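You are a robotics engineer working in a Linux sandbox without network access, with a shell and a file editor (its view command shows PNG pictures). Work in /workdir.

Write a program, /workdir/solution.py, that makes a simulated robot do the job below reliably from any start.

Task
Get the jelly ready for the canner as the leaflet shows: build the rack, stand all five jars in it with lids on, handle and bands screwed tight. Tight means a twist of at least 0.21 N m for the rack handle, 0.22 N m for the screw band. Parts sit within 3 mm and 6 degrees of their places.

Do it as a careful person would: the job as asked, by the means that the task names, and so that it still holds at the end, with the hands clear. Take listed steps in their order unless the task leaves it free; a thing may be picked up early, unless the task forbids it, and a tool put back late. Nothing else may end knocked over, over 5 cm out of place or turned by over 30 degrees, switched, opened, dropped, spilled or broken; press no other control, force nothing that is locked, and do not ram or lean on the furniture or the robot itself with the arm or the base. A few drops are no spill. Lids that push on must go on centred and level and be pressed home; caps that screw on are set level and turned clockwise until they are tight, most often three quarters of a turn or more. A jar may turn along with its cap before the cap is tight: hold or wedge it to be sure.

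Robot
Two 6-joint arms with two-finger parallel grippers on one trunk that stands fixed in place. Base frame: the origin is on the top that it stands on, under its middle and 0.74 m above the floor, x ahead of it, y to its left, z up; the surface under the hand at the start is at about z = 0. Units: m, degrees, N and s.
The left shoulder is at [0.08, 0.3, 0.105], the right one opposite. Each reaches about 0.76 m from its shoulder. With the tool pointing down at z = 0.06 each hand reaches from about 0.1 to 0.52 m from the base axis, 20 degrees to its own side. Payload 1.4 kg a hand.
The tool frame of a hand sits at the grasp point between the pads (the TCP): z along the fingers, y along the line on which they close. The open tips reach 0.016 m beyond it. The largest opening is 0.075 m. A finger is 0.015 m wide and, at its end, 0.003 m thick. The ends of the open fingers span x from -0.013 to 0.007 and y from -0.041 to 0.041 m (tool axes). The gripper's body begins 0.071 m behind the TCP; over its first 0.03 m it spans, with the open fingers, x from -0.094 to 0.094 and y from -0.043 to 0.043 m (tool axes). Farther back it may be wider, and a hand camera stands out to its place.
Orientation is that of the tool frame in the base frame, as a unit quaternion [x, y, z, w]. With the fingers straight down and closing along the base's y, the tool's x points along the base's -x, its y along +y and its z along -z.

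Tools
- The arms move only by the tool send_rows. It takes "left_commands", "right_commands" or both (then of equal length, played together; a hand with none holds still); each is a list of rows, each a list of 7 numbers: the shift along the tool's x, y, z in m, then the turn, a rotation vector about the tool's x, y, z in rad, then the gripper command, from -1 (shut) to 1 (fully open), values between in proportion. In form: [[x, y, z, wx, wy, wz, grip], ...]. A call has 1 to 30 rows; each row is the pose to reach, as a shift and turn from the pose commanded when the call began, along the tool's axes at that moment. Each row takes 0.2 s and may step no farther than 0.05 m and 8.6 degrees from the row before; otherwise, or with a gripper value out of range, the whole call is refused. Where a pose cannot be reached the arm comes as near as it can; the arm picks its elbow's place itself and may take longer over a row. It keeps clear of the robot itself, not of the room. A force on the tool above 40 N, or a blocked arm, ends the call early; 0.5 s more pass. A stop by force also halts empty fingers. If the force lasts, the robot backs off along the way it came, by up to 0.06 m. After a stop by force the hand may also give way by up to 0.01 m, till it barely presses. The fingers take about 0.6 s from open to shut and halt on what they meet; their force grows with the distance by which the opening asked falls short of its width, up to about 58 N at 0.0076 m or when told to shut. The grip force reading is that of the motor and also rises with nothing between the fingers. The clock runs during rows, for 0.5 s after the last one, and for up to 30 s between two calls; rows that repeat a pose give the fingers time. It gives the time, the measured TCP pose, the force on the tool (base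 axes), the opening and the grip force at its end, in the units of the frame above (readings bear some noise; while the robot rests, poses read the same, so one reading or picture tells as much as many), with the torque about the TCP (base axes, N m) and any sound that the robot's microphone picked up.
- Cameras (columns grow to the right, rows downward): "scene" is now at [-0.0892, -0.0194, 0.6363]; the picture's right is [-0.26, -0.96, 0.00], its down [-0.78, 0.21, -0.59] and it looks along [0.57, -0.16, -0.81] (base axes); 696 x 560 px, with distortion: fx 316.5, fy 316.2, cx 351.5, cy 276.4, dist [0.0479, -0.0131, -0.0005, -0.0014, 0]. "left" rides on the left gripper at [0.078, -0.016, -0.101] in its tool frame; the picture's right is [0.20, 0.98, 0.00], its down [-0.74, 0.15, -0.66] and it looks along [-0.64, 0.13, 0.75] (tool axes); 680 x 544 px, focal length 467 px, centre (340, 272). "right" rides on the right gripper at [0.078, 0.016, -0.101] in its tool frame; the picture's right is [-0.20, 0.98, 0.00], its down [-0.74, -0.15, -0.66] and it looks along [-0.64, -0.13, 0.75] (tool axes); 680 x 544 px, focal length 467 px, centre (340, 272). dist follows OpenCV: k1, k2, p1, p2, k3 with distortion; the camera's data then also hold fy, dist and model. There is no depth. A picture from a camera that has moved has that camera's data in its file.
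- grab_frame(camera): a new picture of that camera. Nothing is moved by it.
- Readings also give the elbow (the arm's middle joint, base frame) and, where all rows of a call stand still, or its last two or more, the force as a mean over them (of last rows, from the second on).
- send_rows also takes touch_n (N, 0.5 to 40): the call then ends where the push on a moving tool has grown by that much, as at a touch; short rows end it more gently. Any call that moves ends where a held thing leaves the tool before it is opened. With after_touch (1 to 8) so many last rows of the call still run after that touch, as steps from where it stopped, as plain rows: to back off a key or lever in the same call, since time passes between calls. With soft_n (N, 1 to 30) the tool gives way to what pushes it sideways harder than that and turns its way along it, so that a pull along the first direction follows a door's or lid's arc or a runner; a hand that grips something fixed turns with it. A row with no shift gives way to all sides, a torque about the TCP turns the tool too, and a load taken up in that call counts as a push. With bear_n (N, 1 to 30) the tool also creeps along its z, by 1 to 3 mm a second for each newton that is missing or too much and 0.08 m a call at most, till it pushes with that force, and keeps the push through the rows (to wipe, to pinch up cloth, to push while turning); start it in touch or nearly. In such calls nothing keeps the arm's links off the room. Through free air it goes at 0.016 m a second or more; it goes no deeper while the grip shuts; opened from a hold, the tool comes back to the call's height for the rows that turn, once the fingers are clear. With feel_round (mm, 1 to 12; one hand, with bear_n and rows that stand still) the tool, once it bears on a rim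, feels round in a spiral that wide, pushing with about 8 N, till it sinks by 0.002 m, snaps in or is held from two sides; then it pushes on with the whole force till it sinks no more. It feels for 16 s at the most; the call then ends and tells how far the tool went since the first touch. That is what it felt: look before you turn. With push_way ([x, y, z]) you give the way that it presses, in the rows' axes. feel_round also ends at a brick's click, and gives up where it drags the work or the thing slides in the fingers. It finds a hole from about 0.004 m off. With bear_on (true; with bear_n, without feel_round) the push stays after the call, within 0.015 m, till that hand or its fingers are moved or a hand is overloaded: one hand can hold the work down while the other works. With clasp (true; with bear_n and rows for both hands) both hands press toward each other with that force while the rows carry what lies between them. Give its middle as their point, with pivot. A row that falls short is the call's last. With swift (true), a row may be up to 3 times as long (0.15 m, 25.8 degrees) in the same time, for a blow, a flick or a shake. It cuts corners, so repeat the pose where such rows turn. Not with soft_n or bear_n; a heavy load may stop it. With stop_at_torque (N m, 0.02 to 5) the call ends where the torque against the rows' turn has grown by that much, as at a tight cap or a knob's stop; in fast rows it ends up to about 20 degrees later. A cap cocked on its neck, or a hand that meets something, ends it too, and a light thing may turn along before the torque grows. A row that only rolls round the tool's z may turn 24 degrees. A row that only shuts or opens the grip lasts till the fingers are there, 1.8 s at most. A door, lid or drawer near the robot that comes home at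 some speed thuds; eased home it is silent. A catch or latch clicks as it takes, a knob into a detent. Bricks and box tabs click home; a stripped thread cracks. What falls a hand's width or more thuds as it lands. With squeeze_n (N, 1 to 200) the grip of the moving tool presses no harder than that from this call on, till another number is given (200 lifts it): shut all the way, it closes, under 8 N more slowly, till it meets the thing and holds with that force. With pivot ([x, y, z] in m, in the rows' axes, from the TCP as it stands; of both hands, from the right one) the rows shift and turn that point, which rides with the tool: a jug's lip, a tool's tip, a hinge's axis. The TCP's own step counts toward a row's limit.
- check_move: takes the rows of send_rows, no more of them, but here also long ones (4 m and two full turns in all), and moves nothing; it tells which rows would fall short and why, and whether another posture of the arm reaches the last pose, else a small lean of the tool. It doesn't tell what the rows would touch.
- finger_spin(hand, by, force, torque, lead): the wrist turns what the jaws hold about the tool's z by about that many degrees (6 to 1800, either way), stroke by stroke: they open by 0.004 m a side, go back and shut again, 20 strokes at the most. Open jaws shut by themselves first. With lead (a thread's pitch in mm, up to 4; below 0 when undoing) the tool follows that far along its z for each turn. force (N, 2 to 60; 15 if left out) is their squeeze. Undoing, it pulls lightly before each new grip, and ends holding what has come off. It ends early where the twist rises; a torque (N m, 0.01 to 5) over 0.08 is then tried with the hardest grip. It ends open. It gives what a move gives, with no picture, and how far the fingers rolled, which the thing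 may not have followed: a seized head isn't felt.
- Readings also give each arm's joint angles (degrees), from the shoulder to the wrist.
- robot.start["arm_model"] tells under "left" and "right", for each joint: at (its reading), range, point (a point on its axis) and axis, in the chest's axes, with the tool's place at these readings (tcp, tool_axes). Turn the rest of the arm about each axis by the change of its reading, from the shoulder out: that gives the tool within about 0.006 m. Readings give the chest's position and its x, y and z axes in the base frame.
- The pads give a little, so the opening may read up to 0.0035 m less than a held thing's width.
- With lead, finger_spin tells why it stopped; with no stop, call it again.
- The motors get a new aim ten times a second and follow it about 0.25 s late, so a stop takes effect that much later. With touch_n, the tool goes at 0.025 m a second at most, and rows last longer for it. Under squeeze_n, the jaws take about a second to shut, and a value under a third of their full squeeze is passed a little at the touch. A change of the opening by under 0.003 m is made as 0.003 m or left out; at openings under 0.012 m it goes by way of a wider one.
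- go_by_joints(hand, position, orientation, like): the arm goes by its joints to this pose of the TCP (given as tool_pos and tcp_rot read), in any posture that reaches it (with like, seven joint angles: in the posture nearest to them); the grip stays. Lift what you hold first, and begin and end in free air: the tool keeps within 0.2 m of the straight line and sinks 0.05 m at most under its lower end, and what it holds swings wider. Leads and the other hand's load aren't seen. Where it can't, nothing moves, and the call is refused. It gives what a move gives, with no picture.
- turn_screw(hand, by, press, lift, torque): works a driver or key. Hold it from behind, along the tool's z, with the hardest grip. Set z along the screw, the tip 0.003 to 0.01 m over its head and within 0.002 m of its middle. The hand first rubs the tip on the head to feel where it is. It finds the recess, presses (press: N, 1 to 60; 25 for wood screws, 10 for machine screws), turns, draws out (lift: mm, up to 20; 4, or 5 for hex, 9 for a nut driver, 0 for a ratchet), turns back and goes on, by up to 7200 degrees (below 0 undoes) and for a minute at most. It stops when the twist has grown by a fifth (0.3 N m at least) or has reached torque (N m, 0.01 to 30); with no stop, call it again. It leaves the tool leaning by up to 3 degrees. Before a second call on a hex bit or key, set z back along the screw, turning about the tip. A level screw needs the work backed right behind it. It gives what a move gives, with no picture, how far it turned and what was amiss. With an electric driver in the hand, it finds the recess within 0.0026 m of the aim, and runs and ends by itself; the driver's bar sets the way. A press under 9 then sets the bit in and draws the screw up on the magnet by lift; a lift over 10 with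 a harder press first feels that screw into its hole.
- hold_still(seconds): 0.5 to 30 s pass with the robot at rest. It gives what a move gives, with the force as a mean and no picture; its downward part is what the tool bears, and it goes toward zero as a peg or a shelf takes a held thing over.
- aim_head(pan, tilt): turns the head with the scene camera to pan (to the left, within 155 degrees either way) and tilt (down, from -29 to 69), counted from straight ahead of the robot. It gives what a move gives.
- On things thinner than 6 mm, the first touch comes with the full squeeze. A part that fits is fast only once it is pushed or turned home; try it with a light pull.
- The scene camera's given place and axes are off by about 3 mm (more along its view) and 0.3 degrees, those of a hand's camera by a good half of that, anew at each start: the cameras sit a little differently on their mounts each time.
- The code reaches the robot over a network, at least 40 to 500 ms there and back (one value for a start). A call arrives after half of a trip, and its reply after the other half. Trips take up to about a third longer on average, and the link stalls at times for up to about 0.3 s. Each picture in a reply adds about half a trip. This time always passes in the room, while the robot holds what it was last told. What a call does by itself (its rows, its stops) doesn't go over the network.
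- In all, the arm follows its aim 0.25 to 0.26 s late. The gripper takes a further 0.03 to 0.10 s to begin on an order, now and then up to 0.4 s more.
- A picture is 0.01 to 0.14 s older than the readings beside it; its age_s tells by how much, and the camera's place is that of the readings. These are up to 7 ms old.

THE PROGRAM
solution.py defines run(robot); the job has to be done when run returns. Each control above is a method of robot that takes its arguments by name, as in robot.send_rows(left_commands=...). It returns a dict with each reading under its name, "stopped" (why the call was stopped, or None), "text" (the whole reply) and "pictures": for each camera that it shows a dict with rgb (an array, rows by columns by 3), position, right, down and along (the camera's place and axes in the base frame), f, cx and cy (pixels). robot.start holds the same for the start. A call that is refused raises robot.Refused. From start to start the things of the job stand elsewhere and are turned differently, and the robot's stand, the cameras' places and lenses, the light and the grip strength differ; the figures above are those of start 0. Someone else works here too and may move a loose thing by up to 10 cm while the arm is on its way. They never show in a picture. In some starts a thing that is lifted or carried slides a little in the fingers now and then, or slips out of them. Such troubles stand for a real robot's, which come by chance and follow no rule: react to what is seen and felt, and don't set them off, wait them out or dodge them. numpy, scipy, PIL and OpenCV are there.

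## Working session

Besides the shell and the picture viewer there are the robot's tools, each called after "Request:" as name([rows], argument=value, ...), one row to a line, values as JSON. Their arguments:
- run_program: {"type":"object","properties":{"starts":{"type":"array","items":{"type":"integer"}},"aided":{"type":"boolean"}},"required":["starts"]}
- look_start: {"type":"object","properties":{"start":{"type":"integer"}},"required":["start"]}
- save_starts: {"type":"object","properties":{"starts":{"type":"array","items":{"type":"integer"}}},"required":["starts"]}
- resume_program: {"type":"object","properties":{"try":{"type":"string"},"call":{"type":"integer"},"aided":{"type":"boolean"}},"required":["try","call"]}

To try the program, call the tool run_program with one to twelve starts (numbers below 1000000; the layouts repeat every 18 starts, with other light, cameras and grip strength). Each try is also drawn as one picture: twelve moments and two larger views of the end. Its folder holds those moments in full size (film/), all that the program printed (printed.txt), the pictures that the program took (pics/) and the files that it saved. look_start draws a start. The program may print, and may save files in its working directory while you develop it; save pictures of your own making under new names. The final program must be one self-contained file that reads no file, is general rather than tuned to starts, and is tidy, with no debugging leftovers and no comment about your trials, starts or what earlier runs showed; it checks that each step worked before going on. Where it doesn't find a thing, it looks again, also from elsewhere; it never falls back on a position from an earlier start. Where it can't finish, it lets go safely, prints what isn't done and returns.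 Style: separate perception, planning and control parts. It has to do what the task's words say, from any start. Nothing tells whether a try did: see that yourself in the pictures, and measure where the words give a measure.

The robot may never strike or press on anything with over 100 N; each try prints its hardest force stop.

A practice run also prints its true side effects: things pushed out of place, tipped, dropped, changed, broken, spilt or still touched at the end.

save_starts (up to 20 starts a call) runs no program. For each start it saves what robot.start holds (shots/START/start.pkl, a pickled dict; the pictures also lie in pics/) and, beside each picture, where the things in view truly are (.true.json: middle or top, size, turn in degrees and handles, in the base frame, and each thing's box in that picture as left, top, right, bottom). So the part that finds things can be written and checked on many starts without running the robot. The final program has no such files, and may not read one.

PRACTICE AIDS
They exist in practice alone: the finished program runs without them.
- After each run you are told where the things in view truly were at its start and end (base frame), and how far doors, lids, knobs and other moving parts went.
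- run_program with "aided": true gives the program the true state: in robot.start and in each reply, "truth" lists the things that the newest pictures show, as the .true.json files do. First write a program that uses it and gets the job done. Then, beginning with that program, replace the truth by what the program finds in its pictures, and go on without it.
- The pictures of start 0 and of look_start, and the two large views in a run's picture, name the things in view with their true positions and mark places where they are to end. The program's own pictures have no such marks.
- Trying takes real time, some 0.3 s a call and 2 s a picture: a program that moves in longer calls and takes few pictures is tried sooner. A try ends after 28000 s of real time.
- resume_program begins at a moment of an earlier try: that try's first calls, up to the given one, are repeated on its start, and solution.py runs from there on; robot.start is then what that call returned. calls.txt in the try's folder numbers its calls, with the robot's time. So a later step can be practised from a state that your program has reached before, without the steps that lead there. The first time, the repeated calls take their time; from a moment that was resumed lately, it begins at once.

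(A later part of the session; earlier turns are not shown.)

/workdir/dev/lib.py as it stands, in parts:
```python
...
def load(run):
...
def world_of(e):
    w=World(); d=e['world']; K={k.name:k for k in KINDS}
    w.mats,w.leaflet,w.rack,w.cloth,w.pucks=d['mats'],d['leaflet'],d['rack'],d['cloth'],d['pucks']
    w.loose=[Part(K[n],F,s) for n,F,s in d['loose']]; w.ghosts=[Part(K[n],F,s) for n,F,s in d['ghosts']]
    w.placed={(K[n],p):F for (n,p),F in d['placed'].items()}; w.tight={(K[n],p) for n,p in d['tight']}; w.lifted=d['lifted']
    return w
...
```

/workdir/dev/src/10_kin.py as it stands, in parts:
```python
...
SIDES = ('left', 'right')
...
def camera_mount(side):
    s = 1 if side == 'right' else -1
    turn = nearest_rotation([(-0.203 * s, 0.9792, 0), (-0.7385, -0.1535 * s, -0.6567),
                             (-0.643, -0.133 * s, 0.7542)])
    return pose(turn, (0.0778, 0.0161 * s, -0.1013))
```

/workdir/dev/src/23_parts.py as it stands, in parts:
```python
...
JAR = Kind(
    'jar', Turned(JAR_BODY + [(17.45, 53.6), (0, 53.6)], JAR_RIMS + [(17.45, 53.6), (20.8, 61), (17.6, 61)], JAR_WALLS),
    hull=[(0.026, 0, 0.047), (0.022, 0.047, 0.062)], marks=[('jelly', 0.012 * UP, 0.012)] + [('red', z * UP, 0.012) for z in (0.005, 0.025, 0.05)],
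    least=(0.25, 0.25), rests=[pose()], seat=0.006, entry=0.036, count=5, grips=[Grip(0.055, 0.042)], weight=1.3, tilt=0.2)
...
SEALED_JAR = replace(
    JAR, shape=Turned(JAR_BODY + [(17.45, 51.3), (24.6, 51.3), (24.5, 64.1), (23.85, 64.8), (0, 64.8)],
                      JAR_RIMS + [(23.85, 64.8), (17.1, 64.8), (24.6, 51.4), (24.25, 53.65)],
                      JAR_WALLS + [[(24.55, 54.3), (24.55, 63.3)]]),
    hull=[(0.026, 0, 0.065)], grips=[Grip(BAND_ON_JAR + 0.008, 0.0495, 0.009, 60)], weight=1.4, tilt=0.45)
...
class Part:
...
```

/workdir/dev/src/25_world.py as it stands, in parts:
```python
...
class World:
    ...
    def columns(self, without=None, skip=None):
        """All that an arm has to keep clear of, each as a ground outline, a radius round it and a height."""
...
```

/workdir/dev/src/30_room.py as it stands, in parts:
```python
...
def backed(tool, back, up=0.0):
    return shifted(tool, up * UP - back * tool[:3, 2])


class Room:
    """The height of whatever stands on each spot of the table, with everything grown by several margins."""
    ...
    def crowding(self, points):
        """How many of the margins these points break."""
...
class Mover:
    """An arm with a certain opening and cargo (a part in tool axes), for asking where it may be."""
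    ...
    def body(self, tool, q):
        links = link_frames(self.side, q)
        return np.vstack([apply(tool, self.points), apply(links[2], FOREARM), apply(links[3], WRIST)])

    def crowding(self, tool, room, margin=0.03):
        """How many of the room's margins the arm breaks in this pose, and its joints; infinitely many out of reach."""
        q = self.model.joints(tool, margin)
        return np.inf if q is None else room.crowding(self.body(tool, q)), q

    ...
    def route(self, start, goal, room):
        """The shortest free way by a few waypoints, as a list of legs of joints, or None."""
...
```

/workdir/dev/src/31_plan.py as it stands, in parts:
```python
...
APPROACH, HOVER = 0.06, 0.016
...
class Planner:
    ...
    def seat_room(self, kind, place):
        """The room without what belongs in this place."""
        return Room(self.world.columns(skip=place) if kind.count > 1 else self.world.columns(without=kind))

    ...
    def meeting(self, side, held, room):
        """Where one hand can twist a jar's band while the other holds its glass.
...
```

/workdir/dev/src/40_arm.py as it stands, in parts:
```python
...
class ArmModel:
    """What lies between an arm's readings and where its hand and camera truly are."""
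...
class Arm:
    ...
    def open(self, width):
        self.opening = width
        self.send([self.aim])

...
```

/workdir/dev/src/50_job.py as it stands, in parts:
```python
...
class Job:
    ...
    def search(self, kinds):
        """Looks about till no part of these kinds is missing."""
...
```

```bash
cd /workdir; cat dev/t13_.py | head -70; cut -c1-150 runs/029_start2/printed.txt | head -70
```

```text
def near(R, name, P): return sorted(truth_of(R, name), key=lambda t: np.linalg.norm(np.array(t['centre'][:2]) - P[:2]))[0]
def run(robot):
    R, arms, kw = begin(robot); P, ringp, J, things = (kw[k] for k in ('P', 'ringp', 'J', 'things')); a = arms['right']
    try:
        b = lambda p: bearing(p - BASES[a.side]); b0 = b(P)
        top = apply(J, (0, 0, .0633)); cols = columns(R, P, things + [(P, .097, .036)]); cols2 = cols + [(J[:3, 3], .026, .068)]
        R.tag = 'band'; F = pose(place=(.148, .085, .0)); lean = np.radians(32)
        held = pick2(R, a, BAND, F, .007, .05, b(F[:3, 3]), lean, cols2, 25, .008)
        yaw = b(top) + np.radians(15); out = heading(yaw); left = np.cross(UP, out)
        goto(a, over(held, top + .03 * UP, yaw), cols2, .05, cargo_of(held, .025, .014))
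        def look():
            nonlocal held, J, top
            v = a.look(); held, s = in_hand2(a, BAND, held, v); v.hide(apply(a.tool @ held, tube_points((0, 0, -.002), (0, 0, .016), .0255)))
            J2, s2 = fit_outline(v, LIDDED_JAR, [pose(place=J[:3, 3] * (1, 1, 0) + .006 * UP)], np.array([.003, .003, .001, .01, .01, 1e-4]), .005)
            if s2 > .4: J = J2
            top = apply(J, (0, 0, .0633)); return '%.2f %.2f' % (s, s2)
        look()
        for mode, ox, oy in [('t', 0, 1), ('t', 0, 0), ('t', 0, 0), ('t', 0, 0)]:
            q = solve_joints(a.side, over(held, top, yaw)); a.move(forward(a.side, landing(a, q, held, top[2] + .022)[0]), step=.015)
            s = look(); goal = top + (out * ox + left * oy) / 1000
            T = over(held, goal, yaw); th = np.radians(9); n = miss = lag = None
            keys = [tilted(T, goal, left, -th, -out * .0025 + .008 * UP), tilted(T, goal, left, -th, -out * .0025 + .0008 * UP), tilted(T, goal, left, -th, out * .0025 + .0005 * UP), shifted(T, out * .002 - .003 * UP), shifted(T, -.007 * UP)]
            a.move(keys[0], step=.01)
            for k0, k1 in zip(keys, keys[1:]):
                a.follow([solve_joints(a.side, blend(k0, k1, t)) for t in (.25, .5, .75, 1)]); print('   ', gap(k1, a.tool)[:3] * 1e3, yawof(R, 'band', top), yawof(R, 'lid', top), yawof(R, 'jelly', top))
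            e = ((a.tool @ held)[:3, 3] - top) * 1e3; a.look()
            print(mode, ox, oy, s, 'end', e)
            if e[2] < -4.5: break
            a.move(shifted(a.tool, .012 * UP), step=.006)
        else: return
        def turn(angles, push):
            T = a.tool; c = apply(T, (0, 0, .008)); j0, b0 = near(R, 'jelly', top)['yaw'], near(R, 'band', top)['yaw']; tz = []; last = 0
            a.follow([solve_joints(a.side, T)] * 3, push=push)
            for d in angles:
                a.follow([solve_joints(a.side, about(T, c, -t)) for t in np.radians(np.linspace(last, d, int(abs(d - last) / 7) + 2)[1:])], push=push); last = d
                tz.append(a.torque[2] + np.cross(a.tool[:3, 3] - c, a.force)[2])
                if a.stopped: print(a.stopped); break
            dj, db = (np.degrees(wrap(np.radians(near(R, n, top)['yaw'] - x))) for n, x in (('jelly', j0), ('band', b0)))
            print(' push', push, 'F', a.force, 'Tz', ' '.join('%.2f' % t for t in tz), 'band %.0f jar %.0f' % (db, dj), gap(T, a.tool)[:3] * 1e3, yawof(R, 'band', top), yawof(R, 'jelly', top), yawof(R, 'plate', top))
            return dj
        def regrip(start, squeeze):
            nonlocal top
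            a.follow([a.q] * 2, push=np.zeros(3)); a.set_grip(.058)
            T = a.tool; a.follow([solve_joints(a.side, about(T, top, t)) for t in np.linspace(0, b(top) + np.radians(start) - bearing(-T[:3, 0]), 9)[1:]])
            F, s = locate(a, BAND, pose(place=top - .008 * UP))
            if s < .5 or np.linalg.norm(F[:2, 3] - top[:2]) > .008: raise RuntimeError('lost')
            top = F[:3, 3] + .008 * UP
            G = grasp_pose(F, .008, b(top) + np.radians(start), lean, .008); a.move(shifted(G, .008 * UP), step=.01); a.move(G, step=.01); a.set_grip(0, squeeze_n=squeeze)
        turn((20, 40, 60), -6 * UP)
        for k in range(10):
            regrip(15, 40)
            if turn((20, 40, 60), -10 * UP) < -20: break
        inward = unit((P - top) * (1, 1, 0))
        for push, side in ((0, 0), (10, 0), (20, 0), (30, 0), (38, 0), (20, 8), (30, 8), (30, 14), (30, -14), (34, 18)):
            regrip(0, 60); turn((6, 12, 18, 24, 30), -push * UP + side * inward)
    finally:
        R.save()
  12 got -11.6 Tz 0.09 Fz 9.9 dz 2.2 band(280,-149) z67 y-148 t4 jell(281,-148) z6 y-102 t1 []
  24 got -23.7 Tz 0.11 Fz 7.2 dz 1.6 band(281,-149) z66 y-159 t5 jell(281,-148) z6 y-103 t1 []
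  36 got -35.4 Tz 0.10 Fz 8.2 dz 1.5 band(280,-148) z66 y-171 t5 jell(282,-148) z6 y-103 t1 []
  48 got -47.5 Tz 0.08 Fz 7.9 dz 1.4 band(280,-148) z65 y177 t6 jell(282,-148) z6 y-103 t1 []
push 12 w 0.056 [ 3.3 11.8 12.8] band(358,-149) z26 y73 t124 jell(309,-152) z6 y-134 t0
  0 got 0.1 Tz -0.13 Fz 13.1 dz -0.7 band(358,-149) z26 y73 t124 jell(310,-152) z6 y-134 t0 []
  20 got -21.3 Tz 0.00 Fz 8.2 dz -1.7 band(361,-148) z25 y77 t124 jell(311,-151) z6 y-136 t0 []
  40 got -36.1 Tz 0.37 Fz 6.0 dz -2.0 band(366,-146) z25 y65 t124 jell(315,-139) z6 y-147 t0 []
  60 got -57.0 Tz 0.43 Fz 6.1 dz -2.0 band(364,-158) z25 y45 t124 jell(319,-133) z6 y-168 t0 []
push 12 w 0.056 [ 6.8  9.5 12.9] band(398,-135) z23 y87 t125 jell(349,-138) z6 y-134 t0
  0 got 0.1 Tz -0.11 Fz 12.7 dz -0.8 band(398,-135) z23 y87 t125 jell(349,-138) z6 y-134 t0 []
  20 got -20.5 Tz 0.00 Fz 9.4 dz 0.2 band(396,-133) z23 y94 t127 jell(346,-137) z6 y-133 t0 []
  40 got -36.5 Tz 0.38 Fz 8.8 dz 0.5 band(401,-135) z23 y80 t127 jell(352,-127) z6 y-146 t0 []
  60 got -57.0 Tz 0.46 Fz 8.2 dz 0.4 band(398,-147) z23 y60 t127 jell(354,-121) z6 y-165 t0 []
push 20 w 0.056 [ 3.5  9.2 13.9] band(427,-123) z23 y89 t125 jell(377,-126) z6 y-126 t1
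  0 got -0.2 Tz -0.22 Fz 18.9 dz -3.0 band(427,-124) z22 y89 t124 jell(379,-125) z6 y-130 t1 []
  20 got -16.9 Tz 0.04 Fz 16.7 dz -3.6 band(429,-122) z22 y89 t124 jell(380,-123) z6 y-131 t0 []
  40 got -35.7 Tz 0.28 Fz 17.5 dz -4.3 band(428,-121) z23 y87 t127 jell(377,-118) z3 y-129 t18 []
  60 got -49.0 Tz 1.11 Fz 17.6 dz -0.8 band(424,-110) z23 y75 t127 jell(375,-96) z3 y-141 t18 []
push 20 w 0.0577 [-18.5   9.4  17.9] band(431,-100) z24 y102 t110 jell(381,-102) z8 y-117 t2
  0 got 0.3 Tz -0.33 Fz 19.7 dz -4.6 band(429,-101) z22 y100 t113 jell(381,-102) z5 y-116 t3 []
  20 got -16.5 Tz 0.13 Fz 16.8 dz -3.5 band(428,-95) z22 y90 t117 jell(380,-93) z6 y-120 t0 []
  40 got -35.0 Tz 0.25 Fz 20.6 dz -4.8 band(428,-93) z23 y88 t127 jell(378,-90) z4 y-121 t10 []
  60 got -49.2 Tz 1.48 Fz 20.0 dz -3.6 band(426,-82) z23 y82 t127 jell(376,-73) z3 y-126 t19 []
push 30 w 0.0594 [-19.2  10.5  20.2] band(432,-89) z27 y82 t125 jell(381,-89) z10 y-105 t4
  0 got 0.3 Tz -0.58 Fz 29.8 dz -11.1 band(430,-89) z23 y84 t124 jell(380,-89) z5 y-104 t4 []
  20 got -7.3 Tz -0.22 Fz 3.6 dz -1.6 band(429,-83) z23 y81 t124 jell(380,-79) z6 y-108 t1 ['stops so far: 1, the hardest at 43 N']
  40 got -35.5 Tz 0.03 Fz 29.1 dz -10.5 band(430,-83) z23 y81 t124 jell(378,-76) z6 y-110 t1 ['stops so far: 1, the hardest at 43 N']
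  60 got -51.1 Tz 1.36 Fz 30.8 dz -9.1 band(428,-83) z23 y83 t122 jell(378,-75) z4 y-98 t8 ['stops so far: 1, the hardest at 43 N']
push 30 w 0.0589 [-14.5  11.8  22.8] band(429,-87) z34 y77 t133 jell(380,-80) z7 y-102 t13
  0 got 0.4 Tz -0.31 Fz 28.5 dz -10.4 band(428,-86) z33 y78 t133 jell(379,-80) z4 y-102 t14 ['stops so far: 1, the hardest at 43 N']
  20 got -16.4 Tz 0.26 Fz 25.9 dz -10.3 band(428,-86) z33 y78 t134 jell(379,-79) z6 y-100 t0 ['stops so far: 1, the hardest at 43 N']
  40 got -35.6 Tz -0.08 Fz 1.6 dz 0.8 band(428,-85) z33 y78 t134 jell(379,-79) z6 y-101 t0 ['stops so far: 2, the hardest at 43 N']
  60 got -57.1 Tz -0.05 Fz 1.6 dz 3.8 band(426,-85) z29 y77 t139 jell(377,-77) z6 y-99 t0 ['stops so far: 3, the hardest at 43 N']
push 30 w 0.0241 [-9.4 13.  17. ] band(435,-97) z32 y86 t163 jell(379,-79) z6 y-126 t0
  0 got 0.2 Tz -0.05 Fz 29.8 dz -10.2 band(435,-96) z32 y86 t163 jell(379,-79) z6 y-126 t0 ['stops so far: 3, the hardest at 43 N']
  20 got -13.9 Tz 0.91 Fz 27.4 dz -10.8 band(436,-96) z33 y88 t163 jell(379,-79) z6 y-126 t0 ['stops so far: 3, the hardest at 43 N']
  40 got -31.6 Tz -0.08 Fz 2.7 dz 0.1 band(433,-90) z33 y86 t166 jell(378,-71) z6 y-129 t0 ['stops so far: 4, the hardest at 43 N']
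  60 got -50.9 Tz 0.03 Fz 2.8 dz 0.1 band(424,-86) z36 y77 t155 jell(376,-69) z6 y-128 t0 ['stops so far: 5, the hardest at 43 N']
push 30 w 0.0238 [ 2.1 12.  14.4] band(432,-95) z31 y84 t162 jell(378,-75) z6 y-158 t0
  0 got 0.3 Tz -0.24 Fz 30.9 dz -10.9 band(434,-94) z32 y87 t163 jell(378,-75) z6 y-158 t0 ['stops so far: 5, the hardest at 43 N']
  20 got -14.4 Tz 0.69 Fz 28.0 dz -11.8 band(434,-90) z32 y86 t163 jell(377,-69) z6 y-159 t0 ['stops so far: 5, the hardest at 43 N']
  40 got -32.3 Tz 0.06 Fz 1.6 dz -0.6 band(432,-89) z33 y85 t166 jell(377,-69) z6 y-159 t0 ['stops so far: 6, the hardest at 43 N']
  60 got -50.6 Tz 0.04 Fz 1.2 dz -0.8 band(424,-84) z36 y77 t157 jell(376,-67) z6 y-157 t0 ['stops so far: 7, the hardest at 43 N']
```

```bash
cd /workdir; for r in 030 031 032 033 034 035; do echo == $r; cut -c1-170 runs/${r}_start2/printed.txt | head -14; done
```

```text
== 030
 seen [145.6  85.1   3.2] tilt [ 0.  -0.6] 0.7
 seen [144.9  84.1   3.1] tilt [ 0.3 -0.5] 0.71
 at [ 0.8 -2.9  2. ]
 grip 0.049 36.1 None [1.9 2.7 4.3]
 held [ 5.  -1.3  0.7] [-0.1  0.9 -0. ] 0.73 None
p 0 0 0.80 0.58 2 [-0.2 -0.3] [-3.2 -1.8 -1.   0.3] end [-0.  -0.4 -2.2] band(280,-150) z66 y-152 t1 lid(280,-150) z66 y-122 t0
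p 0.7 0 0.80 0.59 2 [-0.   0.2] [-1.   0.1  1.5  2.9] end [2.4 0.6 0.4] band(282,-149) z69 y-151 t0 lid(281,-150) z65 y-121 t0
p -0.7 0 0.77 0.63 9 [-0.  0.] [-0.9 -0.6  0.5 -1.3 -1.6 -0.8] end [-0.4 -1.3 -6.3] band(280,-151) z62 y-154 t2 lid(280,-150) z65 y-122 t2
p 0 0.7 0.77 0.40 10 [0.2 1.1] [-2.3 -0.9 -1.2 -1.2 -1.8 -0.5] end [-0.8  0.8 -6. ] band(279,-151) z62 y-154 t1 lid(279,-150) z66 y-122 t1
p 0 -0.7 0.74 0.37 10 [ 2.  -1.2] [-2.2 -2.1 -2.2 -1.8 -0.7  0.8] end [-0.8  2.7 -4.7] band(279,-148) z61 y-136 t4 lid(279,-148) z65 y-104 t4
p 1.3 0 0.78 0.39 10 [1.2 0. ] [-2.5 -1.6 -1.7 -2.3 -1.3  0.2] end [-0.   2.4 -5.3] band(280,-150) z62 y-144 t3 lid(280,-149) z65 y-112 t3
p 0 -1.3 0.78 0.30 10 [1.8 0. ] [-1.  -2.1 -1.3 -1.  -1.6 -0.1] end [ 0.1  0.1 -5.6] band(279,-150) z62 y-143 t2 lid(279,-150) z65 y-111 t2
p -1.3 0 0.76 0.32 10 [-0.   2.5] [-0.9 -0.2 -0.8 -0.2 -0.2  0.6] end [ 2.2 -3.  -4.9] band(281,-154) z62 y-158 t4 lid(282,-154) z65 y-126 t4
t 0 0 0.79 0.31 None None None end [ 0.5 -0.3 -5.4] band(280,-152) z63 y-150 t1 lid(280,-151) z66 y-118 t1
== 031
 seen [145.7  85.2   2.5] tilt [-0.1 -0.5] 0.69
 seen [145.   84.4   3.3] tilt [ 0.2 -0.5] 0.69
 at [ 0.1 -1.5  2.1]
 grip 0.0493 25.4 None [0.3 1.8 2.5]
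 held [ 2.8 -0.4 -0.1] [-0.3  0.3  0. ] 0.75 None
    [1.3 2.1 1.8] band(279,-149) z68 y-131 t8 lid(281,-149) z65 y-120 t1 jell(280,-150) z6 y-101 t0
    [1.3 0.8 0.4] band(282,-147) z68 y-130 t6 lid(283,-147) z65 y-119 t2 jell(281,-148) z6 y-101 t0
    [2.1 1.3 0.8] band(283,-146) z66 y-131 t3 lid(283,-147) z65 y-120 t4 jell(281,-148) z6 y-101 t0
    [-0.1  0.1  0.8] band(280,-149) z62 y-132 t3 lid(280,-148) z65 y-123 t3 jell(280,-150) z6 y-101 t3
t 0 1 0.78 0.60 end [-0.7  0.8 -6.1]
 push [-0. -0. -6.] F [-0.5 -3.7  3.8] Tz 0.10 0.13 0.12 band -60 jar -3 [-0.2  4.  -1.4] band(282,-148) z62 y168 t1 jell(281,-148) z6 y-104 t1 plat(344,-129) z0 y-1 t0
 push [ -0.  -0. -10.] F [-4.2 -3.7  8.3] Tz 0.14 0.15 0.16 band -59 jar 0 [-2.2  6.3 -2. ] band(282,-148) z61 y109 t0 jell(282,-148) z6 y-104 t0 plat(344,-129) z0 y-1 t0
 push [ -0.  -0. -10.] F [-2.1 -3.2  9.3] Tz 0.16 0.11 0.11 band -60 jar -1 [-2.1  5.6 -1.6] band(282,-148) z60 y49 t0 jell(282,-148) z6 y-105 t0 plat(344,-129) z0 y-1 t0
 push [ -0.  -0. -10.] F [-1.9 -4.2  8.8] Tz 0.14 0.14 0.11 band -59 jar -1 [-2.6  5.4 -2. ] band(282,-148) z60 y-10 t0 jell(282,-148) z6 y-106 t0 plat(344,-129) z0 y-1 t
== 032
 seen [146.1  84.8   2.8] tilt [-0.  -0.6] 0.71
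 seen [145.6  84.6   3.8] tilt [ 0.2 -0.6] 0.68
 at [ 0.5 -1.9  1.5]
 grip 0.0493 25.5 None [ 0.3 -1.1  1.7]
 held [ 1.2 -0.9  0.7] [ 0.1 -0.1 -0. ] 0.69 None
    [-0.6  0.  -1.9] band(279,-151) z64 y-131 t8 lid(280,-150) z66 y-122 t0 jell(280,-150) z6 y-101 t0
    [-1.2 -0.5 -3.4] band(282,-149) z62 y-131 t8 lid(282,-149) z66 y-121 t0 jell(281,-149) z6 y-101 t0
    [-1.5 -1.  -3. ] band(282,-149) z62 y-132 t1 lid(282,-149) z65 y-120 t1 jell(281,-149) z6 y-100 t1
    [-0.3  0.2  0.7] band(282,-149) z62 y-132 t1 lid(282,-150) z65 y-120 t1 jell(281,-149) z6 y-100 t1
t 1.2 -1 0.78 0.60 end [ 1.3  0.6 -6.3]
 push [-0. -0. -6.] F [-1.5 -2.8  4.8] Tz 0.05 0.12 0.13 band -59 jar -1 [-1.5  4.9 -0.9] band(282,-149) z62 y169 t0 jell(282,-149) z6 y-101 t0 plat(344,-129) z0 y-1 t0
 push [ -0.  -0. -10.] F [-2.  -2.9  8.9] Tz 0.11 band -59 jar 0 [-2.7  5.5 -1.9] band(282,-149) z61 y110 t0 jell(282,-149) z6 y-101 t0 plat(344,-129) z0 y-1 t0
 push [ -0.  -0. -10.] F [-0.8 -0.6  9.4] Tz 0.08 band -59 jar 0 [-1.7  4.1 -1.9] band(283,-149) z60 y50 t0 jell(283,-149) z6 y-101 t0 plat(344,-129) z0 y-1 t0
 push [ -0.  -0. -10.] F [-1.1 -3.7  8.3] Tz 0.15 band -59 jar -1 [-2.8  5.8 -1.7] band(283,-149) z60 y-9 t0 jell(283,-149) z6 y-102 t0 plat(344,-129) z0 y-1 t0
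== 033
 seen [145.5  85.2   2.9] tilt [ 0.  -0.5] 0.7
 seen [144.9  84.3   3.3] tilt [ 0.3 -0.5] 0.7
 at [0.  0.2 2. ]
 grip 0.0493 25.3 None [0.3 3.  3. ]
 held [2.2 0.1 0.7] [-0.3  0.1  0. ] 0.74 None
    [ 0.4  0.4 -1.5] band(278,-153) z65 y-130 t8 lid(280,-150) z66 y-121 t0 jell(280,-150) z6 y-101 t0
    [-0.9 -0.5 -3.4] band(280,-150) z63 y-130 t8 lid(280,-150) z66 y-121 t0 jell(280,-150) z6 y-101 t0
    [-0.7 -1.  -2.6] band(281,-150) z63 y-130 t1 lid(281,-150) z66 y-121 t0 jell(281,-150) z6 y-101 t0
    [ 0.2 -0.1  0.5] band(280,-151) z62 y-130 t0 lid(280,-150) z66 y-121 t0 jell(280,-151) z6 y-101 t0
t -1.2 1 0.80 0.61 end [-1.3 -0.3 -6.5]
 push [-0. -0. -6.] F [-0.4 -4.5  3. ] Tz -0.02 0.10 0.13 band -60 jar -13 [-0.1  4.8 -0.9] band(281,-148) z62 y170 t0 jell(281,-148) z6 y-114 t0 plat(344,-129) z0 y-1 t0
 push [ -0.  -0. -10.] F [-1.4 -2.7  7.9] Tz 0.08 band -59 jar 0 [-2.2  4.8 -1.7] band(281,-148) z61 y111 t0 jell(281,-148) z6 y-114 t0 plat(344,-129) z0 y-1 t0
 push [ -0.  -0. -10.] F [-0.2 -1.3  8.3] Tz 0.12 band -60 jar -1 [-1.8  4.6 -1.9] band(282,-149) z61 y51 t0 jell(282,-149) z6 y-115 t0 plat(344,-129) z0 y-1 t0
 push [ -0.  -0. -10.] F [-1.9 -1.5  8.6] Tz 0.13 band -59 jar -1 [-2.7  5.3 -1.7] band(282,-149) z60 y-8 t0 jell(282,-149) z6 y-116 t0 plat(344,-129) z0 y-1 t0
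== 034
band(278,-153) z101 y54 t1 jell(277,-153) z49 y175 t1
held 0.6963544954368828
0.03228080884372893 (0.22, -0.12, 0.1, 45, 85, -30)
in hand 0.7028686612148393 [ 0.1  0.2 -0.1] [-0.  -0.2  0. ] [-0.8  0.4 -2.1]
holder sees 0.7035565680912783 [ 1.1 -1.3  3.8]
holder at [-1.3  1.8 -0.1] None []
grip 0.0513 [ 0.3  1.9 -0.5] [-1.   0.1 -2.7] [-1.   2.1  1.1] [-0.6  0.8 -0.9] []
Traceback (most recent call last):
  File "solution.py", line 1135, in run
    state('0')
== 035
band(278,-153) z101 y54 t1 jell(277,-153) z49 y175 t1
held 0.6784045825485049
0.03231999412622914 (0.22, -0.12, 0.1, 45, 85, -30)
in hand 0.7099970869052422 [ 0.2  0.2 -0.2] [-0.1 -0.1  0.1] [-0.3  0.4 -1.7]
holder sees 0.7075943151167705 [ 0.4 -0.6  3.8]
holder at [-2.7  0.8  2.1] None []
grip 0.0513 [-1.5  1.2 -0.5] [-1.1  0.1 -2.6] [-0.8  3.3  0.7] [-0.2  0.1 -0.4] []
0 twister 0.0 holder 0.0 Ta -0.05 To -0.07 [-0.2  0.1 -0.4] [-0.8  3.3  0.7] 0.0484 0.0513 None [] band(237,-159) z110 y45 t45 jell(229,-141) z72 y-179 t45
3 twister -1.4 holder -0.0 Ta 0.31 To -0.17 [ 2.  -4.7 -1.4] [0.  4.1 0.3] 0.0481 0.0513 None [] band(236,-159) z111 y44 t44 jell(229,-141) z72 y-180 t44
6 twister -3.4 holder -0.3 Ta 0.46 To -0.29 [-1.9 -2.2 -3.4] [0.4 3.  1.4] 0.0481 0.0513 None [] band(236,-158) z111 y43 t44 jell(228,-141) z72 y-180 t44
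9 twister -5.4 holder -0.5 Ta 0.49 To -0.32 [ 1.3 -2.1 -2.2] [-0.3  1.7  1.9] 0.0481 0.0513 None [] band(235,-158) z112 y42 t43 jell(228,-141) z72 y179 t43
12 twister -7.7 holder -1.0 Ta 0.78 To -0.55 [-4.2 -2.8 -3.6] [ 1.7  1.7 -0.1] 0.0481 0.0513 None [] band(235,-158) z111 y40 t43 jell(227,-141) z71 y179 t43
15 twister -9.7 holder -1.2 Ta 0.92 To -0.80 [-2.2 -1.8 -1.3] [2.  3.  0.3] 0.0481 0.051 None [] band(236,-157) z112 y39 t43 jell(228,-140) z71 y178 t43
18 twister -11.9 holder -1.6 Ta 0.91 To -0.73 [-1.7 -3.1 -4.9] [0.9 3.1 0.6] 0.0484 0.0508 None [] band(235,-157) z113 y37 t43 jell(227,-141) z72 y176 t43
```

```bash
cd /workdir; cut -c1-220 runs/031_start2/printed.txt | tail -18
```

```text
 push [ -0.  -0. -10.] F [-4.2 -3.7  8.3] Tz 0.14 0.15 0.16 band -59 jar 0 [-2.2  6.3 -2. ] band(282,-148) z61 y109 t0 jell(282,-148) z6 y-104 t0 plat(344,-129) z0 y-1 t0
 push [ -0.  -0. -10.] F [-2.1 -3.2  9.3] Tz 0.16 0.11 0.11 band -60 jar -1 [-2.1  5.6 -1.6] band(282,-148) z60 y49 t0 jell(282,-148) z6 y-105 t0 plat(344,-129) z0 y-1 t0
 push [ -0.  -0. -10.] F [-1.9 -4.2  8.8] Tz 0.14 0.14 0.11 band -59 jar -1 [-2.6  5.4 -2. ] band(282,-148) z60 y-10 t0 jell(282,-148) z6 y-106 t0 plat(344,-129) z0 y-1 t0
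 push [ -0.  -0. -10.] F [-1.2 -3.5  9.1] Tz 0.14 0.12 0.09 band -59 jar 0 [-2.4  5.9 -1.8] band(282,-148) z59 y-69 t0 jell(282,-148) z6 y-106 t0 plat(344,-129) z0 y-1 t0
 push [ -0.  -0. -10.] F [-2.  -3.7  8.8] Tz 0.11 0.10 0.13 band -59 jar -1 [-1.7  4.  -1.9] band(282,-148) z59 y-128 t0 jell(282,-148) z6 y-107 t0 plat(344,-129) z0 y-1 t0
 push [ -0.  -0. -10.] F [-1.5 -3.6  8.9] Tz 0.13 0.11 0.12 band -59 jar 0 [-2.5  5.7 -1.6] band(282,-148) z58 y173 t0 jell(282,-148) z6 y-107 t0 plat(344,-129) z0 y-1 t0
 push [ -0.  -0. -10.] F [-2.8 -3.6  9. ] Tz 0.15 0.12 0.13 band -58 jar -16 [-2.4  5.2 -1.5] band(282,-148) z57 y114 t0 jell(282,-148) z6 y-123 t0 plat(344,-129) z0 y-1 t0
 push [ -0.  -0. -10.] F [-1.9 -2.3  8.4] Tz 0.12 0.13 0.07 band -59 jar -59 [-2.3  4.6 -1.4] band(282,-148) z57 y55 t0 jell(282,-148) z6 y178 t0 plat(344,-129) z0 y-1 t0
 push [0. 0. 0.] F [-0.3 -2.1 -0.6] Tz 0.11 0.12 0.10 0.08 0.08 band -30 jar -30 [-0.6  2.4 -0.2] band(282,-148) z57 y26 t0 jell(282,-148) z6 y149 t0 plat(344,-129) z0 y-1 t0
 push [  0.   0. -10.] F [-1.8 -4.   8. ] Tz 0.19 0.02 0.13 0.19 0.14 band -30 jar -29 [-1.3  2.4 -1.1] band(282,-147) z57 y-4 t0 jell(282,-147) z6 y119 t0 plat(345,-129) z0 y-1 t0
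 push [  0.   0. -20.] F [-3.4 -5.9 18.4] Tz 0.18 0.16 0.17 0.26 0.17 band -29 jar -29 [-2.1  1.7 -5. ] band(282,-147) z57 y-33 t0 jell(282,-147) z6 y90 t0 plat(345,-128) z0 y-1 t0
 push [  0.   0. -30.] F [-4.4 -6.5 25. ] Tz 0.22 0.23 0.30 0.28 0.18 band -32 jar -31 [-3.9  2.  -9.4] band(282,-146) z57 y-65 t0 jell(282,-147) z6 y59 t0 plat(345,-128) z0 y-1 t0
 push [  0.   0. -38.] F [-6.5 -8.7 31.8] Tz 0.42 0.38 0.19 0.27 0.34 band -32 jar -31 [ -5.7   0.9 -10.5] band(283,-146) z57 y-97 t0 jell(283,-146) z6 y27 t0 plat(345,-128) z0 y-1 t0
 push [  7.7   2.3 -20. ] F [-5.6 -4.6 14.1] Tz 0.16 0.15 0.18 0.18 0.15 band -30 jar -30 [ 0.2  0.4 -3.7] band(284,-146) z57 y-127 t0 jell(284,-146) z6 y-3 t0 plat(345,-128) z0 y-1 t0
 push [  7.7   2.3 -30. ] F [-8.8 -4.5 23.3] Tz 0.19 0.32 0.18 0.26 0.18 band -29 jar -29 [-1.4  0.9 -5.5] band(284,-146) z57 y-156 t0 jell(284,-146) z6 y-32 t0 plat(346,-128) z0 y-1 t0
 push [ 13.4   4.  -30. ] F [-10.3  -4.6  21.6] Tz 0.27 0.15 0.30 0.19 0.20 band -30 jar -29 [-0.8  1.1 -4.9] band(284,-145) z57 y174 t0 jell(284,-145) z6 y-61 t0 plat(346,-127) z0 y-1 t0
 push [-13.4  -4.  -30. ] F [-0.3 -7.3 26.6] Tz 0.22 0.27 0.36 0.27 0.33 band -29 jar -29 [-8.8  0.7 -9.6] band(281,-145) z57 y145 t0 jell(281,-145) z6 y-91 t0 plat(346,-127) z0 y-2 t0
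 push [ 17.2   5.2 -34. ] F [-8.1 -3.8 19.6] Tz 0.23 0.16 0.14 0.22 0.17 band -32 jar -32 [ 2.6 -1.1 -5.5] band(285,-145) z57 y113 t0 jell(284,-145) z6 y-122 t0 plat(347,-127) z0 y-2 t0
```

```bash
cd /workdir; for r in 036_start2 036_start5 037_start0 037_start1 037_start2 037_start5; do echo == $r; grep -E "left the tool|SOUND" runs/$r/notes.txt | cut -c1-200 | head -12; echo hops: $(grep -c HOP runs/$r/notes.txt); grep "in hand" runs/$r/notes.txt | awk '{print}' | python3 -c "
import sys,re
for l in sys.stdin:
    m=re.search(r'moved=\((.*?)\|(.*?)\)',l); a=[float(x) for x in m[1].split()]; b=[float(x) for x in m[2].split()]
    f=float(re.search(r'fit=([\d.]+)',l)[1])
    if f>.5 and (max(map(abs,a))>3.8 or max(map(abs,b))>4): print('   ',l.strip()[:110])
" | head -8; done
```

```text
== 036_start2
hops: 2
== 036_start5
hops: 1
== 037_start0
hops: 6
== 037_start1
  369 #201 p42 stopped stopped in row 6 (left hand): the held thing left the tool; the commanded pose is now the measured one force=[1.5 2.5 -1.0] torque=[-0.06 -0.02 -0.06]
  370 #202 p42 SETBACK the left arm was stopped: stopped in row 6 (left hand): the held thing left the tool; the commanded pose is now the measured one send:1725 < follow:1746 < drive:1776 < go:1887 <
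 2361 #1351 p219 stopped stopped in row 11 (left hand): the held thing left the tool; the commanded pose is now the measured one force=[1.10 1.20 1.40] torque=[-0.06 -0.08 0.02]
 2362 #1352 p219 SETBACK the left arm was stopped: stopped in row 11 (left hand): the held thing left the tool; the commanded pose is now the measured one send:1725 < follow:1746 < drive:1776 < go:188
hops: 21
    315 #178 p39 in hand handle fit=0.71 moved=(-0.3 0.9 -2.1|0.1 4.4 0.4)
    869 #482 p89 in hand jar fit=0.58 moved=(6.0 0.3 -3.1|-0.1 2.0 0.1)
    872 #484 p90 in hand jar fit=0.55 moved=(0.0 0.0 5.1|0.1 -8.3 -0.1)
    875 #486 p91 in hand jar fit=0.61 moved=(-7.6 -0.3 0.7|0.3 -10.9 -0.3)
== 037_start2
  165 #90 p26 stopped stopped in row 4 (right hand): the held thing left the tool; the commanded pose is now the measured one force=[0.40 0.30 -0.40] torque=[0.00 -0.04 -0.03]
  166 #91 p26 SETBACK the right arm was stopped: stopped in row 4 (right hand): the held thing left the tool; the commanded pose is now the measured one send:1725 < follow:1746 < drive:1776 < go:1887 
hops: 33
    253 #146 p36 in hand handle fit=0.60 moved=(-4.9 -3.4 1.6|2.1 -3.2 -0.7)
    1162 #683 p107 in hand jar fit=0.70 moved=(-2.6 0.1 -0.1|-0.1 -5.5 -0.0)
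    1764 #1066 p154 in hand lid fit=0.93 moved=(-1.0 -0.4 -3.9|-0.1 -0.7 0.0)
== 037_start5
hops: 11
    181 #89 p28 in hand divider fit=0.58 moved=(4.0 -0.2 0.4|-0.0 0.2 0.5)
    337 #187 p43 in hand handle fit=0.55 moved=(4.8 -2.1 -1.6|1.1 2.5 -0.2)
```

```bash
cd /workdir; cat > tmp/d1.py <<'E'
exec(open('/workdir/dev/lib.py').read())
import time
log,P=load('037_start1')
e=P[192]; w=world_of(e); st=e['state']
models={s:ArmModel(s,camera_mount(s),st[s]['values']) for s in SIDES}
tw=st['left']; held=tw['cargo'][1]
pl=Planner(w,models)
e0=P[191]
t=time.time(); m=pl.meeting('left',held,pl.seat_room(JAR,w.lifted)); print(time.time()-t, m[0], m[1])
jar=tw['tool']@held
hold=m[1]
mv=Mover(models['left'],0.0495,Part(SEALED_JAR,held))
room=Room(w.columns(),mv.body(tw['tool'],tw['q']))
H=Mover(models['right'],0.075)
goal=backed(jar@hold,APPROACH)
print('jar',jar); print('goal',goal, H.crowding(goal,room), H.crowding(goal,Room(w.columns())))
print('start',st['right']['tool'],np.degrees(st['right']['q']),H.crowding(st['right']['tool'],room))
print(np.degrees(H.crowding(goal,room)[1]))
t=time.time(); r=H.route(st['right']['tool'],goal,room); print(r and [len(x) for x in r],time.time()-t)
t=time.time(); r=H.route(st['right']['tool'],goal,Room(w.columns())); print(r and [len(x) for x in r],time.time()-t)
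for b in (0,.02,.04,.06,.08,.1,.13): 
    g=backed(jar@hold,b); c,q=H.crowding(g,room); print(b,c,q is not None and np.degrees(q), room.bodies.query(H.body(g,q))[0].min() if q is not None else None)
E
python3 tmp/d1.py
```

```text
0.8134522438049316 [[-0.935 -0.055 -0.349  0.174]
 [ 0.147  0.837 -0.526  0.036]
 [ 0.322 -0.544 -0.775  0.194]
 [ 0.     0.     0.     1.   ]] [[ 0.158 -0.949  0.274 -0.001]
 [ 0.474  0.316  0.822 -0.003]
 [-0.866 -0.     0.5    0.014]
 [ 0.     0.     0.     1.   ]]
jar [[ 0.113 -0.977  0.181  0.159]
 [ 0.821  0.195  0.537  0.002]
 [-0.56   0.088  0.824  0.139]
 [ 0.     0.     0.     1.   ]]
goal [[-0.602 -0.416 -0.681  0.206]
 [-0.243 -0.717  0.653 -0.031]
 [-0.76   0.559  0.331  0.131]
 [ 0.     0.     0.     1.   ]] (inf, None) (inf, None)
start [[ 0.347  0.929 -0.126 -0.068]
 [ 0.871 -0.369 -0.324 -0.62 ]
 [-0.348  0.003 -0.938  0.208]
 [ 0.     0.     0.     1.   ]] [-111.913    9.587  -15.027  -14.91    -0.246   -0.175] (0, array([-1.953,  0.167, -0.262, -0.26 , -0.004, -0.003]))AttributeError: 'NoneType' object has no attribute 'degrees'

The above exception was the direct cause of the following exception:

Traceback (most recent call last):
  File "/workdir/tmp/d1.py", line 18, in <module>
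    print(np.degrees(H.crowding(goal,room)[1]))
          ~~~~~~~~~~^^^^^^^^^^^^^^^^^^^^^^^^^^
TypeError: loop of ufunc does not support argument 0 of type NoneType which has no callable degrees method
```

```bash
cd /workdir; for r in 037_start1 037_start2; do echo == $r; awk '/HOP lid/{f=1} /HOP band/{f=0} f' runs/$r/notes.txt | grep -E "HOP|in hand|laid|SEATED|SETBACK| at miss|racked" | sed -e 's/  */ /g' | cut -c1-150 | head -48; done
```

```text
== 037_start1
 960 #545 p99 HOP lid left grip0 lean-0 from (328,463,19.0 t0) to 4 (398,237,68.0 t0) cost 0.1 q[ 31 22 10 -32 0 1]
 976 #552 p101 at miss=(0.2 0.4 0.1|0.1 -0.1 0.0)
 986 #557 p102 in hand lid fit=0.80 moved=(0.2 0.3 -2.3|-0.7 -0.8 -0.0)
 986 #557 p102 racked fit=0.66 moved=(0.6 2.7 0.0|0.1 0.1 -0.0)
 995 #564 p102 laid above=4.41
 998 #567 p103 in hand lid fit=0.84 moved=(0.1 -0.0 -0.1|-0.3 -0.2 -0.0)
 998 #567 p103 racked fit=0.64 moved=(0.1 2.7 -0.4|0.3 0.2 0.0)
 1010 #576 p103 laid above=4.50
 1013 #579 p104 in hand lid fit=0.85 moved=(0.0 -0.0 -0.0|-0.1 0.1 -0.0)
 1013 #579 p104 racked fit=0.69 moved=(0.5 2.1 -0.4|0.2 0.1 0.0)
 1022 #587 p104 laid above=5.01
 1025 #590 p105 in hand lid fit=0.82 moved=(-0.0 0.0 0.0|-0.0 -0.1 -0.0)
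 1025 #590 p105 racked fit=0.65 moved=(0.4 2.3 -0.4|0.2 0.1 -0.0)
 1034 #597 p105 laid above=4.24
 1037 #600 p106 in hand lid fit=0.83 moved=(0.6 -0.2 -0.9|-0.2 1.2 0.0)
 1037 #600 p106 racked fit=0.68 moved=(0.2 2.2 -0.4|0.3 0.2 -0.0)
 1039 #602 p107 in hand lid fit=0.81 moved=(0.2 -0.0 -0.2|-0.1 -0.0 0.0)
 1039 #602 p107 racked fit=0.67 moved=(0.8 2.1 -0.5|0.1 0.1 0.0)
 1054 #613 p107 laid above=5.60
 1056 #614 p107 SETBACK the lid doesn't go into its place put_in:2057 < install:2231 < persist:2353
 1061 #617 p108 in hand lid fit=0.84 moved=(-0.1 0.0 0.0|-0.0 0.3 -0.0)
 1082 #632 p109 HOP lid left grip0 lean-0 from (403,375,19.0 t0) to 4 (398,237,68.0 t0) cost 0.1 q[ 12 30 -2 -28 0 2]
 1093 #637 p111 at miss=(-0.0 -0.5 -0.6|-0.0 0.1 0.2)
 1101 #642 p112 in hand lid fit=0.83 moved=(0.3 0.2 -0.9|-0.5 0.0 -0.0)
 1101 #642 p112 racked fit=0.67 moved=(0.7 2.5 -0.1|0.1 0.1 -0.0)
 1103 #644 p113 in hand lid fit=0.83 moved=(-0.2 0.0 0.2|-0.2 -0.3 -0.0)
 1103 #644 p113 racked fit=0.69 moved=(0.8 2.3 -0.6|0.2 0.2 0.0)
 1116 #654 p113 laid above=3.73
 1119 #657 p114 in hand lid fit=0.82 moved=(-0.1 -0.0 0.1|-0.1 -0.1 -0.0)
 1119 #657 p114 racked fit=0.68 moved=(0.5 0.9 -0.5|0.2 0.1 0.0)
 1129 #666 p114 laid above=3.38
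 1132 #669 p115 in hand lid fit=0.83 moved=(-0.0 -0.0 0.0|-0.1 -0.0 -0.0)
 1132 #669 p115 racked fit=0.70 moved=(0.2 0.9 -0.6|0.3 0.1 -0.0)
 1153 #685 p115 laid above=-1.66
 1157 #689 p116 racked fit=0.51 moved=(-0.1 0.0 -0.1|-0.0 0.1 -0.0)
 1157 #689 p116 racked fit=0.78 moved=(-0.3 -0.5 -1.7|-0.1 0.1 0.0)
 1157 #689 p116 SEATED lid place=4 off=(-0.0 0.6 -1.7|0.2 -0.0 0.0) T[lid -6,-0 z66 y-74 t0] T[jel -5,-0 z6 y-14 t0]
 1157 #690 p117 HOP lid left grip0 lean10 from (326,468,19.0 t0) to 3 (442,176,68.0 t0) cost 0.1 q[ 32 13 21 -44 0 2]
 1167 #695 p119 at miss=(-0.1 -0.0 -0.4|-0.1 0.2 -0.1)
 1177 #700 p120 in hand lid fit=0.09 moved=(1.4 0.2 0.3|-0.0 -0.1 0.0)
 1177 #700 p120 in hand lid fit=0.11 moved=(-8.4 -0.0 -6.4|0.0 0.2 -0.0)
 1177 #700 p120 SETBACK the lid doesn't show in the fingers see_cargo:1941 < aim_at:1988 < put_in:2052 < install:2231 < persist:2353
 1184 #703 p121 in hand lid fit=0.90 moved=(1.3 0.1 2.2|-0.5 0.1 0.1)
 1206 #719 p122 HOP lid left grip0 lean10 from (326,468,19.0 t0) to 3 (442,176,68.0 t0) cost 0.1 q[ 32 13 21 -44 0 2]
 1216 #724 p124 at miss=(-0.4 0.7 0.1|-0.3 0.1 0.0)
 1226 #729 p125 in hand lid fit=0.08 moved=(-2.3 -0.0 -1.5|-0.0 0.5 0.0)
 1226 #729 p125 in hand lid fit=0.13 moved=(-11.1 0.2 -14.4|-0.1 -11.1 0.0)
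 1226 #729 p125 SETBACK the lid doesn't show in the fingers see_cargo:1941 < aim_at:1988 < put_in:2052 < install:2231 < persist:2353
== 037_start2
 1738 #1052 p150 HOP lid right grip0 lean10 from (324,78,19.0 t0) to 0 (404,-108,68.0 t0) cost 0.1 q[ 55 46 -29 -27 -1 -5]
 1750 #1058 p152 at miss=(-0.7 0.4 -0.8|0.3 -0.1 0.1)
 1758 #1063 p153 in hand lid fit=0.12 moved=(-1.2 0.0 -0.8|-0.0 0.2 0.0)
 1758 #1063 p153 in hand lid fit=0.15 moved=(-12.5 0.0 -13.0|0.0 -11.3 -0.0)
 1758 #1063 p153 SETBACK the lid doesn't show in the fingers see_cargo:1941 < aim_at:1988 < put_in:2052 < install:2231 < persist:2353
 1764 #1066 p154 in hand lid fit=0.93 moved=(-1.0 -0.4 -3.9|-0.1 -0.7 0.0)
 1790 #1081 p155 HOP lid right grip0 lean10 from (322,77,19.0 t0) to 0 (404,-108,68.0 t0) cost 0.1 q[ 55 45 -28 -27 -1 -5]
 1808 #1088 p157 at miss=(-1.1 0.8 -1.8|-0.1 0.2 0.3)
 1817 #1093 p158 in hand lid fit=0.13 moved=(-0.1 -0.1 -0.4|-0.0 -0.5 0.0)
 1817 #1093 p158 in hand lid fit=0.15 moved=(-1.7 -0.2 -4.1|0.1 -17.4 -0.0)
 1817 #1093 p158 SETBACK the lid doesn't show in the fingers see_cargo:1941 < aim_at:1988 < put_in:2052 < install:2231 < persist:2353
 1822 #1096 p159 in hand lid fit=0.78 moved=(-0.1 -0.4 -0.9|-0.1 -0.2 0.0)
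 1848 #1110 p160 HOP lid right grip0 lean10 from (322,77,19.0 t0) to 0 (404,-108,68.0 t0) cost 0.1 q[ 55 45 -28 -27 -1 -5]
 1864 #1116 p162 at miss=(0.6 1.4 0.5|0.3 -0.1 -0.1)
 1873 #1121 p163 in hand lid fit=0.70 moved=(-1.0 -0.6 -3.4|-0.1 -1.4 0.0)
 1873 #1121 p163 racked fit=0.67 moved=(1.1 0.1 0.9|-0.0 0.2 -0.0)
 1893 #1134 p163 laid above=7.00
 1896 #1137 p164 in hand lid fit=0.68 moved=(0.3 0.0 -0.4|-0.1 0.3 0.0)
 1896 #1137 p164 racked fit=0.66 moved=(1.4 -0.0 0.8|-0.1 0.2 0.0)
 1907 #1147 p164 laid above=-2.04
 1911 #1151 p165 racked fit=0.45 moved=(3.9 -0.3 0.8|-0.0 -0.0 0.0)
 1911 #1151 p165 racked fit=0.88 moved=(-3.7 0.6 -1.2|0.0 0.1 -0.0)
 1911 #1151 p165 SEATED lid place=0 off=(-3.3 1.6 -1.2|0.0 0.1 -0.0) T[lid +5,+1 z66 y-114 t0] T[jel +6,+1 z6 y-64 t0]
 1911 #1152 p166 HOP lid left grip0 lean-10 from (324,166,19.0 t0) to 2 (279,-108,68.0 t0) cost 0.9 q[-28 28 4 -22 0 2]
 1940 #1163 p168 at miss=(-8.1 -3.3 -0.8|-1.6 1.7 -0.3)
 1946 #1164 p168 SETBACK the fingers missed the lid close_on:1910 < take:1932 < install:2226 < persist:2353
 1960 #1171 p169 HOP lid left grip0 lean-10 from (318,166,17.3 t0) to 2 (279,-108,68.0 t0) cost 0.9 q[-28 27 6 -23 0 2]
 1972 #1175 p170 SETBACK the lid is not where it was take:1921 < install:2226 < persist:2353
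 2068 #1217 p187 HOP lid right grip0 lean30 from (399,78,19.0 t0) to 3 (302,-181,68.0 t0) cost 1.0 q[ 48 36 -8 -57 -1 -2]
 2077 #1223 p189 at miss=(1.1 1.5 1.0|0.2 -0.3 -0.1)
 2088 #1229 p190 in hand lid fit=0.61 moved=(-3.8 -0.1 -2.9|-0.2 -0.5 0.1)
 2088 #1229 p190 racked fit=0.57 moved=(0.2 0.9 0.9|-0.0 -0.0 0.0)
 2100 #1237 p190 laid above=8.69
 2102 #1240 p191 in hand lid fit=0.67 moved=(0.1 -0.1 -0.2|-0.0 0.2 0.0)
 2102 #1240 p191 racked fit=0.58 moved=(0.9 1.5 0.9|-0.0 -0.0 0.0)
 2118 #1252 p191 laid above=-0.87
 2122 #1256 p192 racked fit=0.58 moved=(1.1 0.9 0.7|-0.1 0.1 0.0)
 2122 #1256 p192 racked fit=0.66 moved=(0.2 0.2 -0.6|0.0 0.1 -0.0)
 2122 #1256 p192 SEATED lid place=3 off=(0.2 0.2 -0.6|0.0 0.1 -0.0) T[lid +4,+3 z66 y-84 t0] T[jel +3,+2 z6 y-96 t0]
 2215 #1295 p209 HOP lid left grip0 lean-10 from (323,253,19.0 t0) to 2 (279,-107,68.0 t0) cost 0.9 q[-14 21 14 -25 -3 15]
 2240 #1304 p211 at miss=(-1.6 -11.0 0.1|-2.3 0.3 -0.6)
 2246 #1305 p211 SETBACK the fingers missed the lid close_on:1910 < take:1932 < install:2226 < persist:2353
 2342 #1347 p228 HOP lid left grip0 lean-10 from (317,252,17.3 t0) to 2 (279,-107,68.0 t0) cost 0.9 q[-15 20 16 -26 -3 15]
 2367 #1356 p230 at miss=(-1.4 -12.8 0.6|-1.9 0.2 -1.1)
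 2373 #1357 p230 SETBACK the fingers missed the lid close_on:1910 < take:1932 < install:2226 < persist:2353
 2470 #1400 p247 HOP lid left grip0 lean-10 from (320,247,17.2 t0) to 2 (279,-107,68.0 t0) cost 0.9 q[-13 21 14 -25 -1 7]
 2490 #1405 p248 SETBACK the lid is not where it was take:1921 < install:2226 < persist:2353
 2581 #1444 p265 HOP lid left grip0 lean-10 from (346,233,19.0 t0) to 2 (279,-107,68.0 t0) cost 0.9 q[-12 27 5 -22 0 -2]
```

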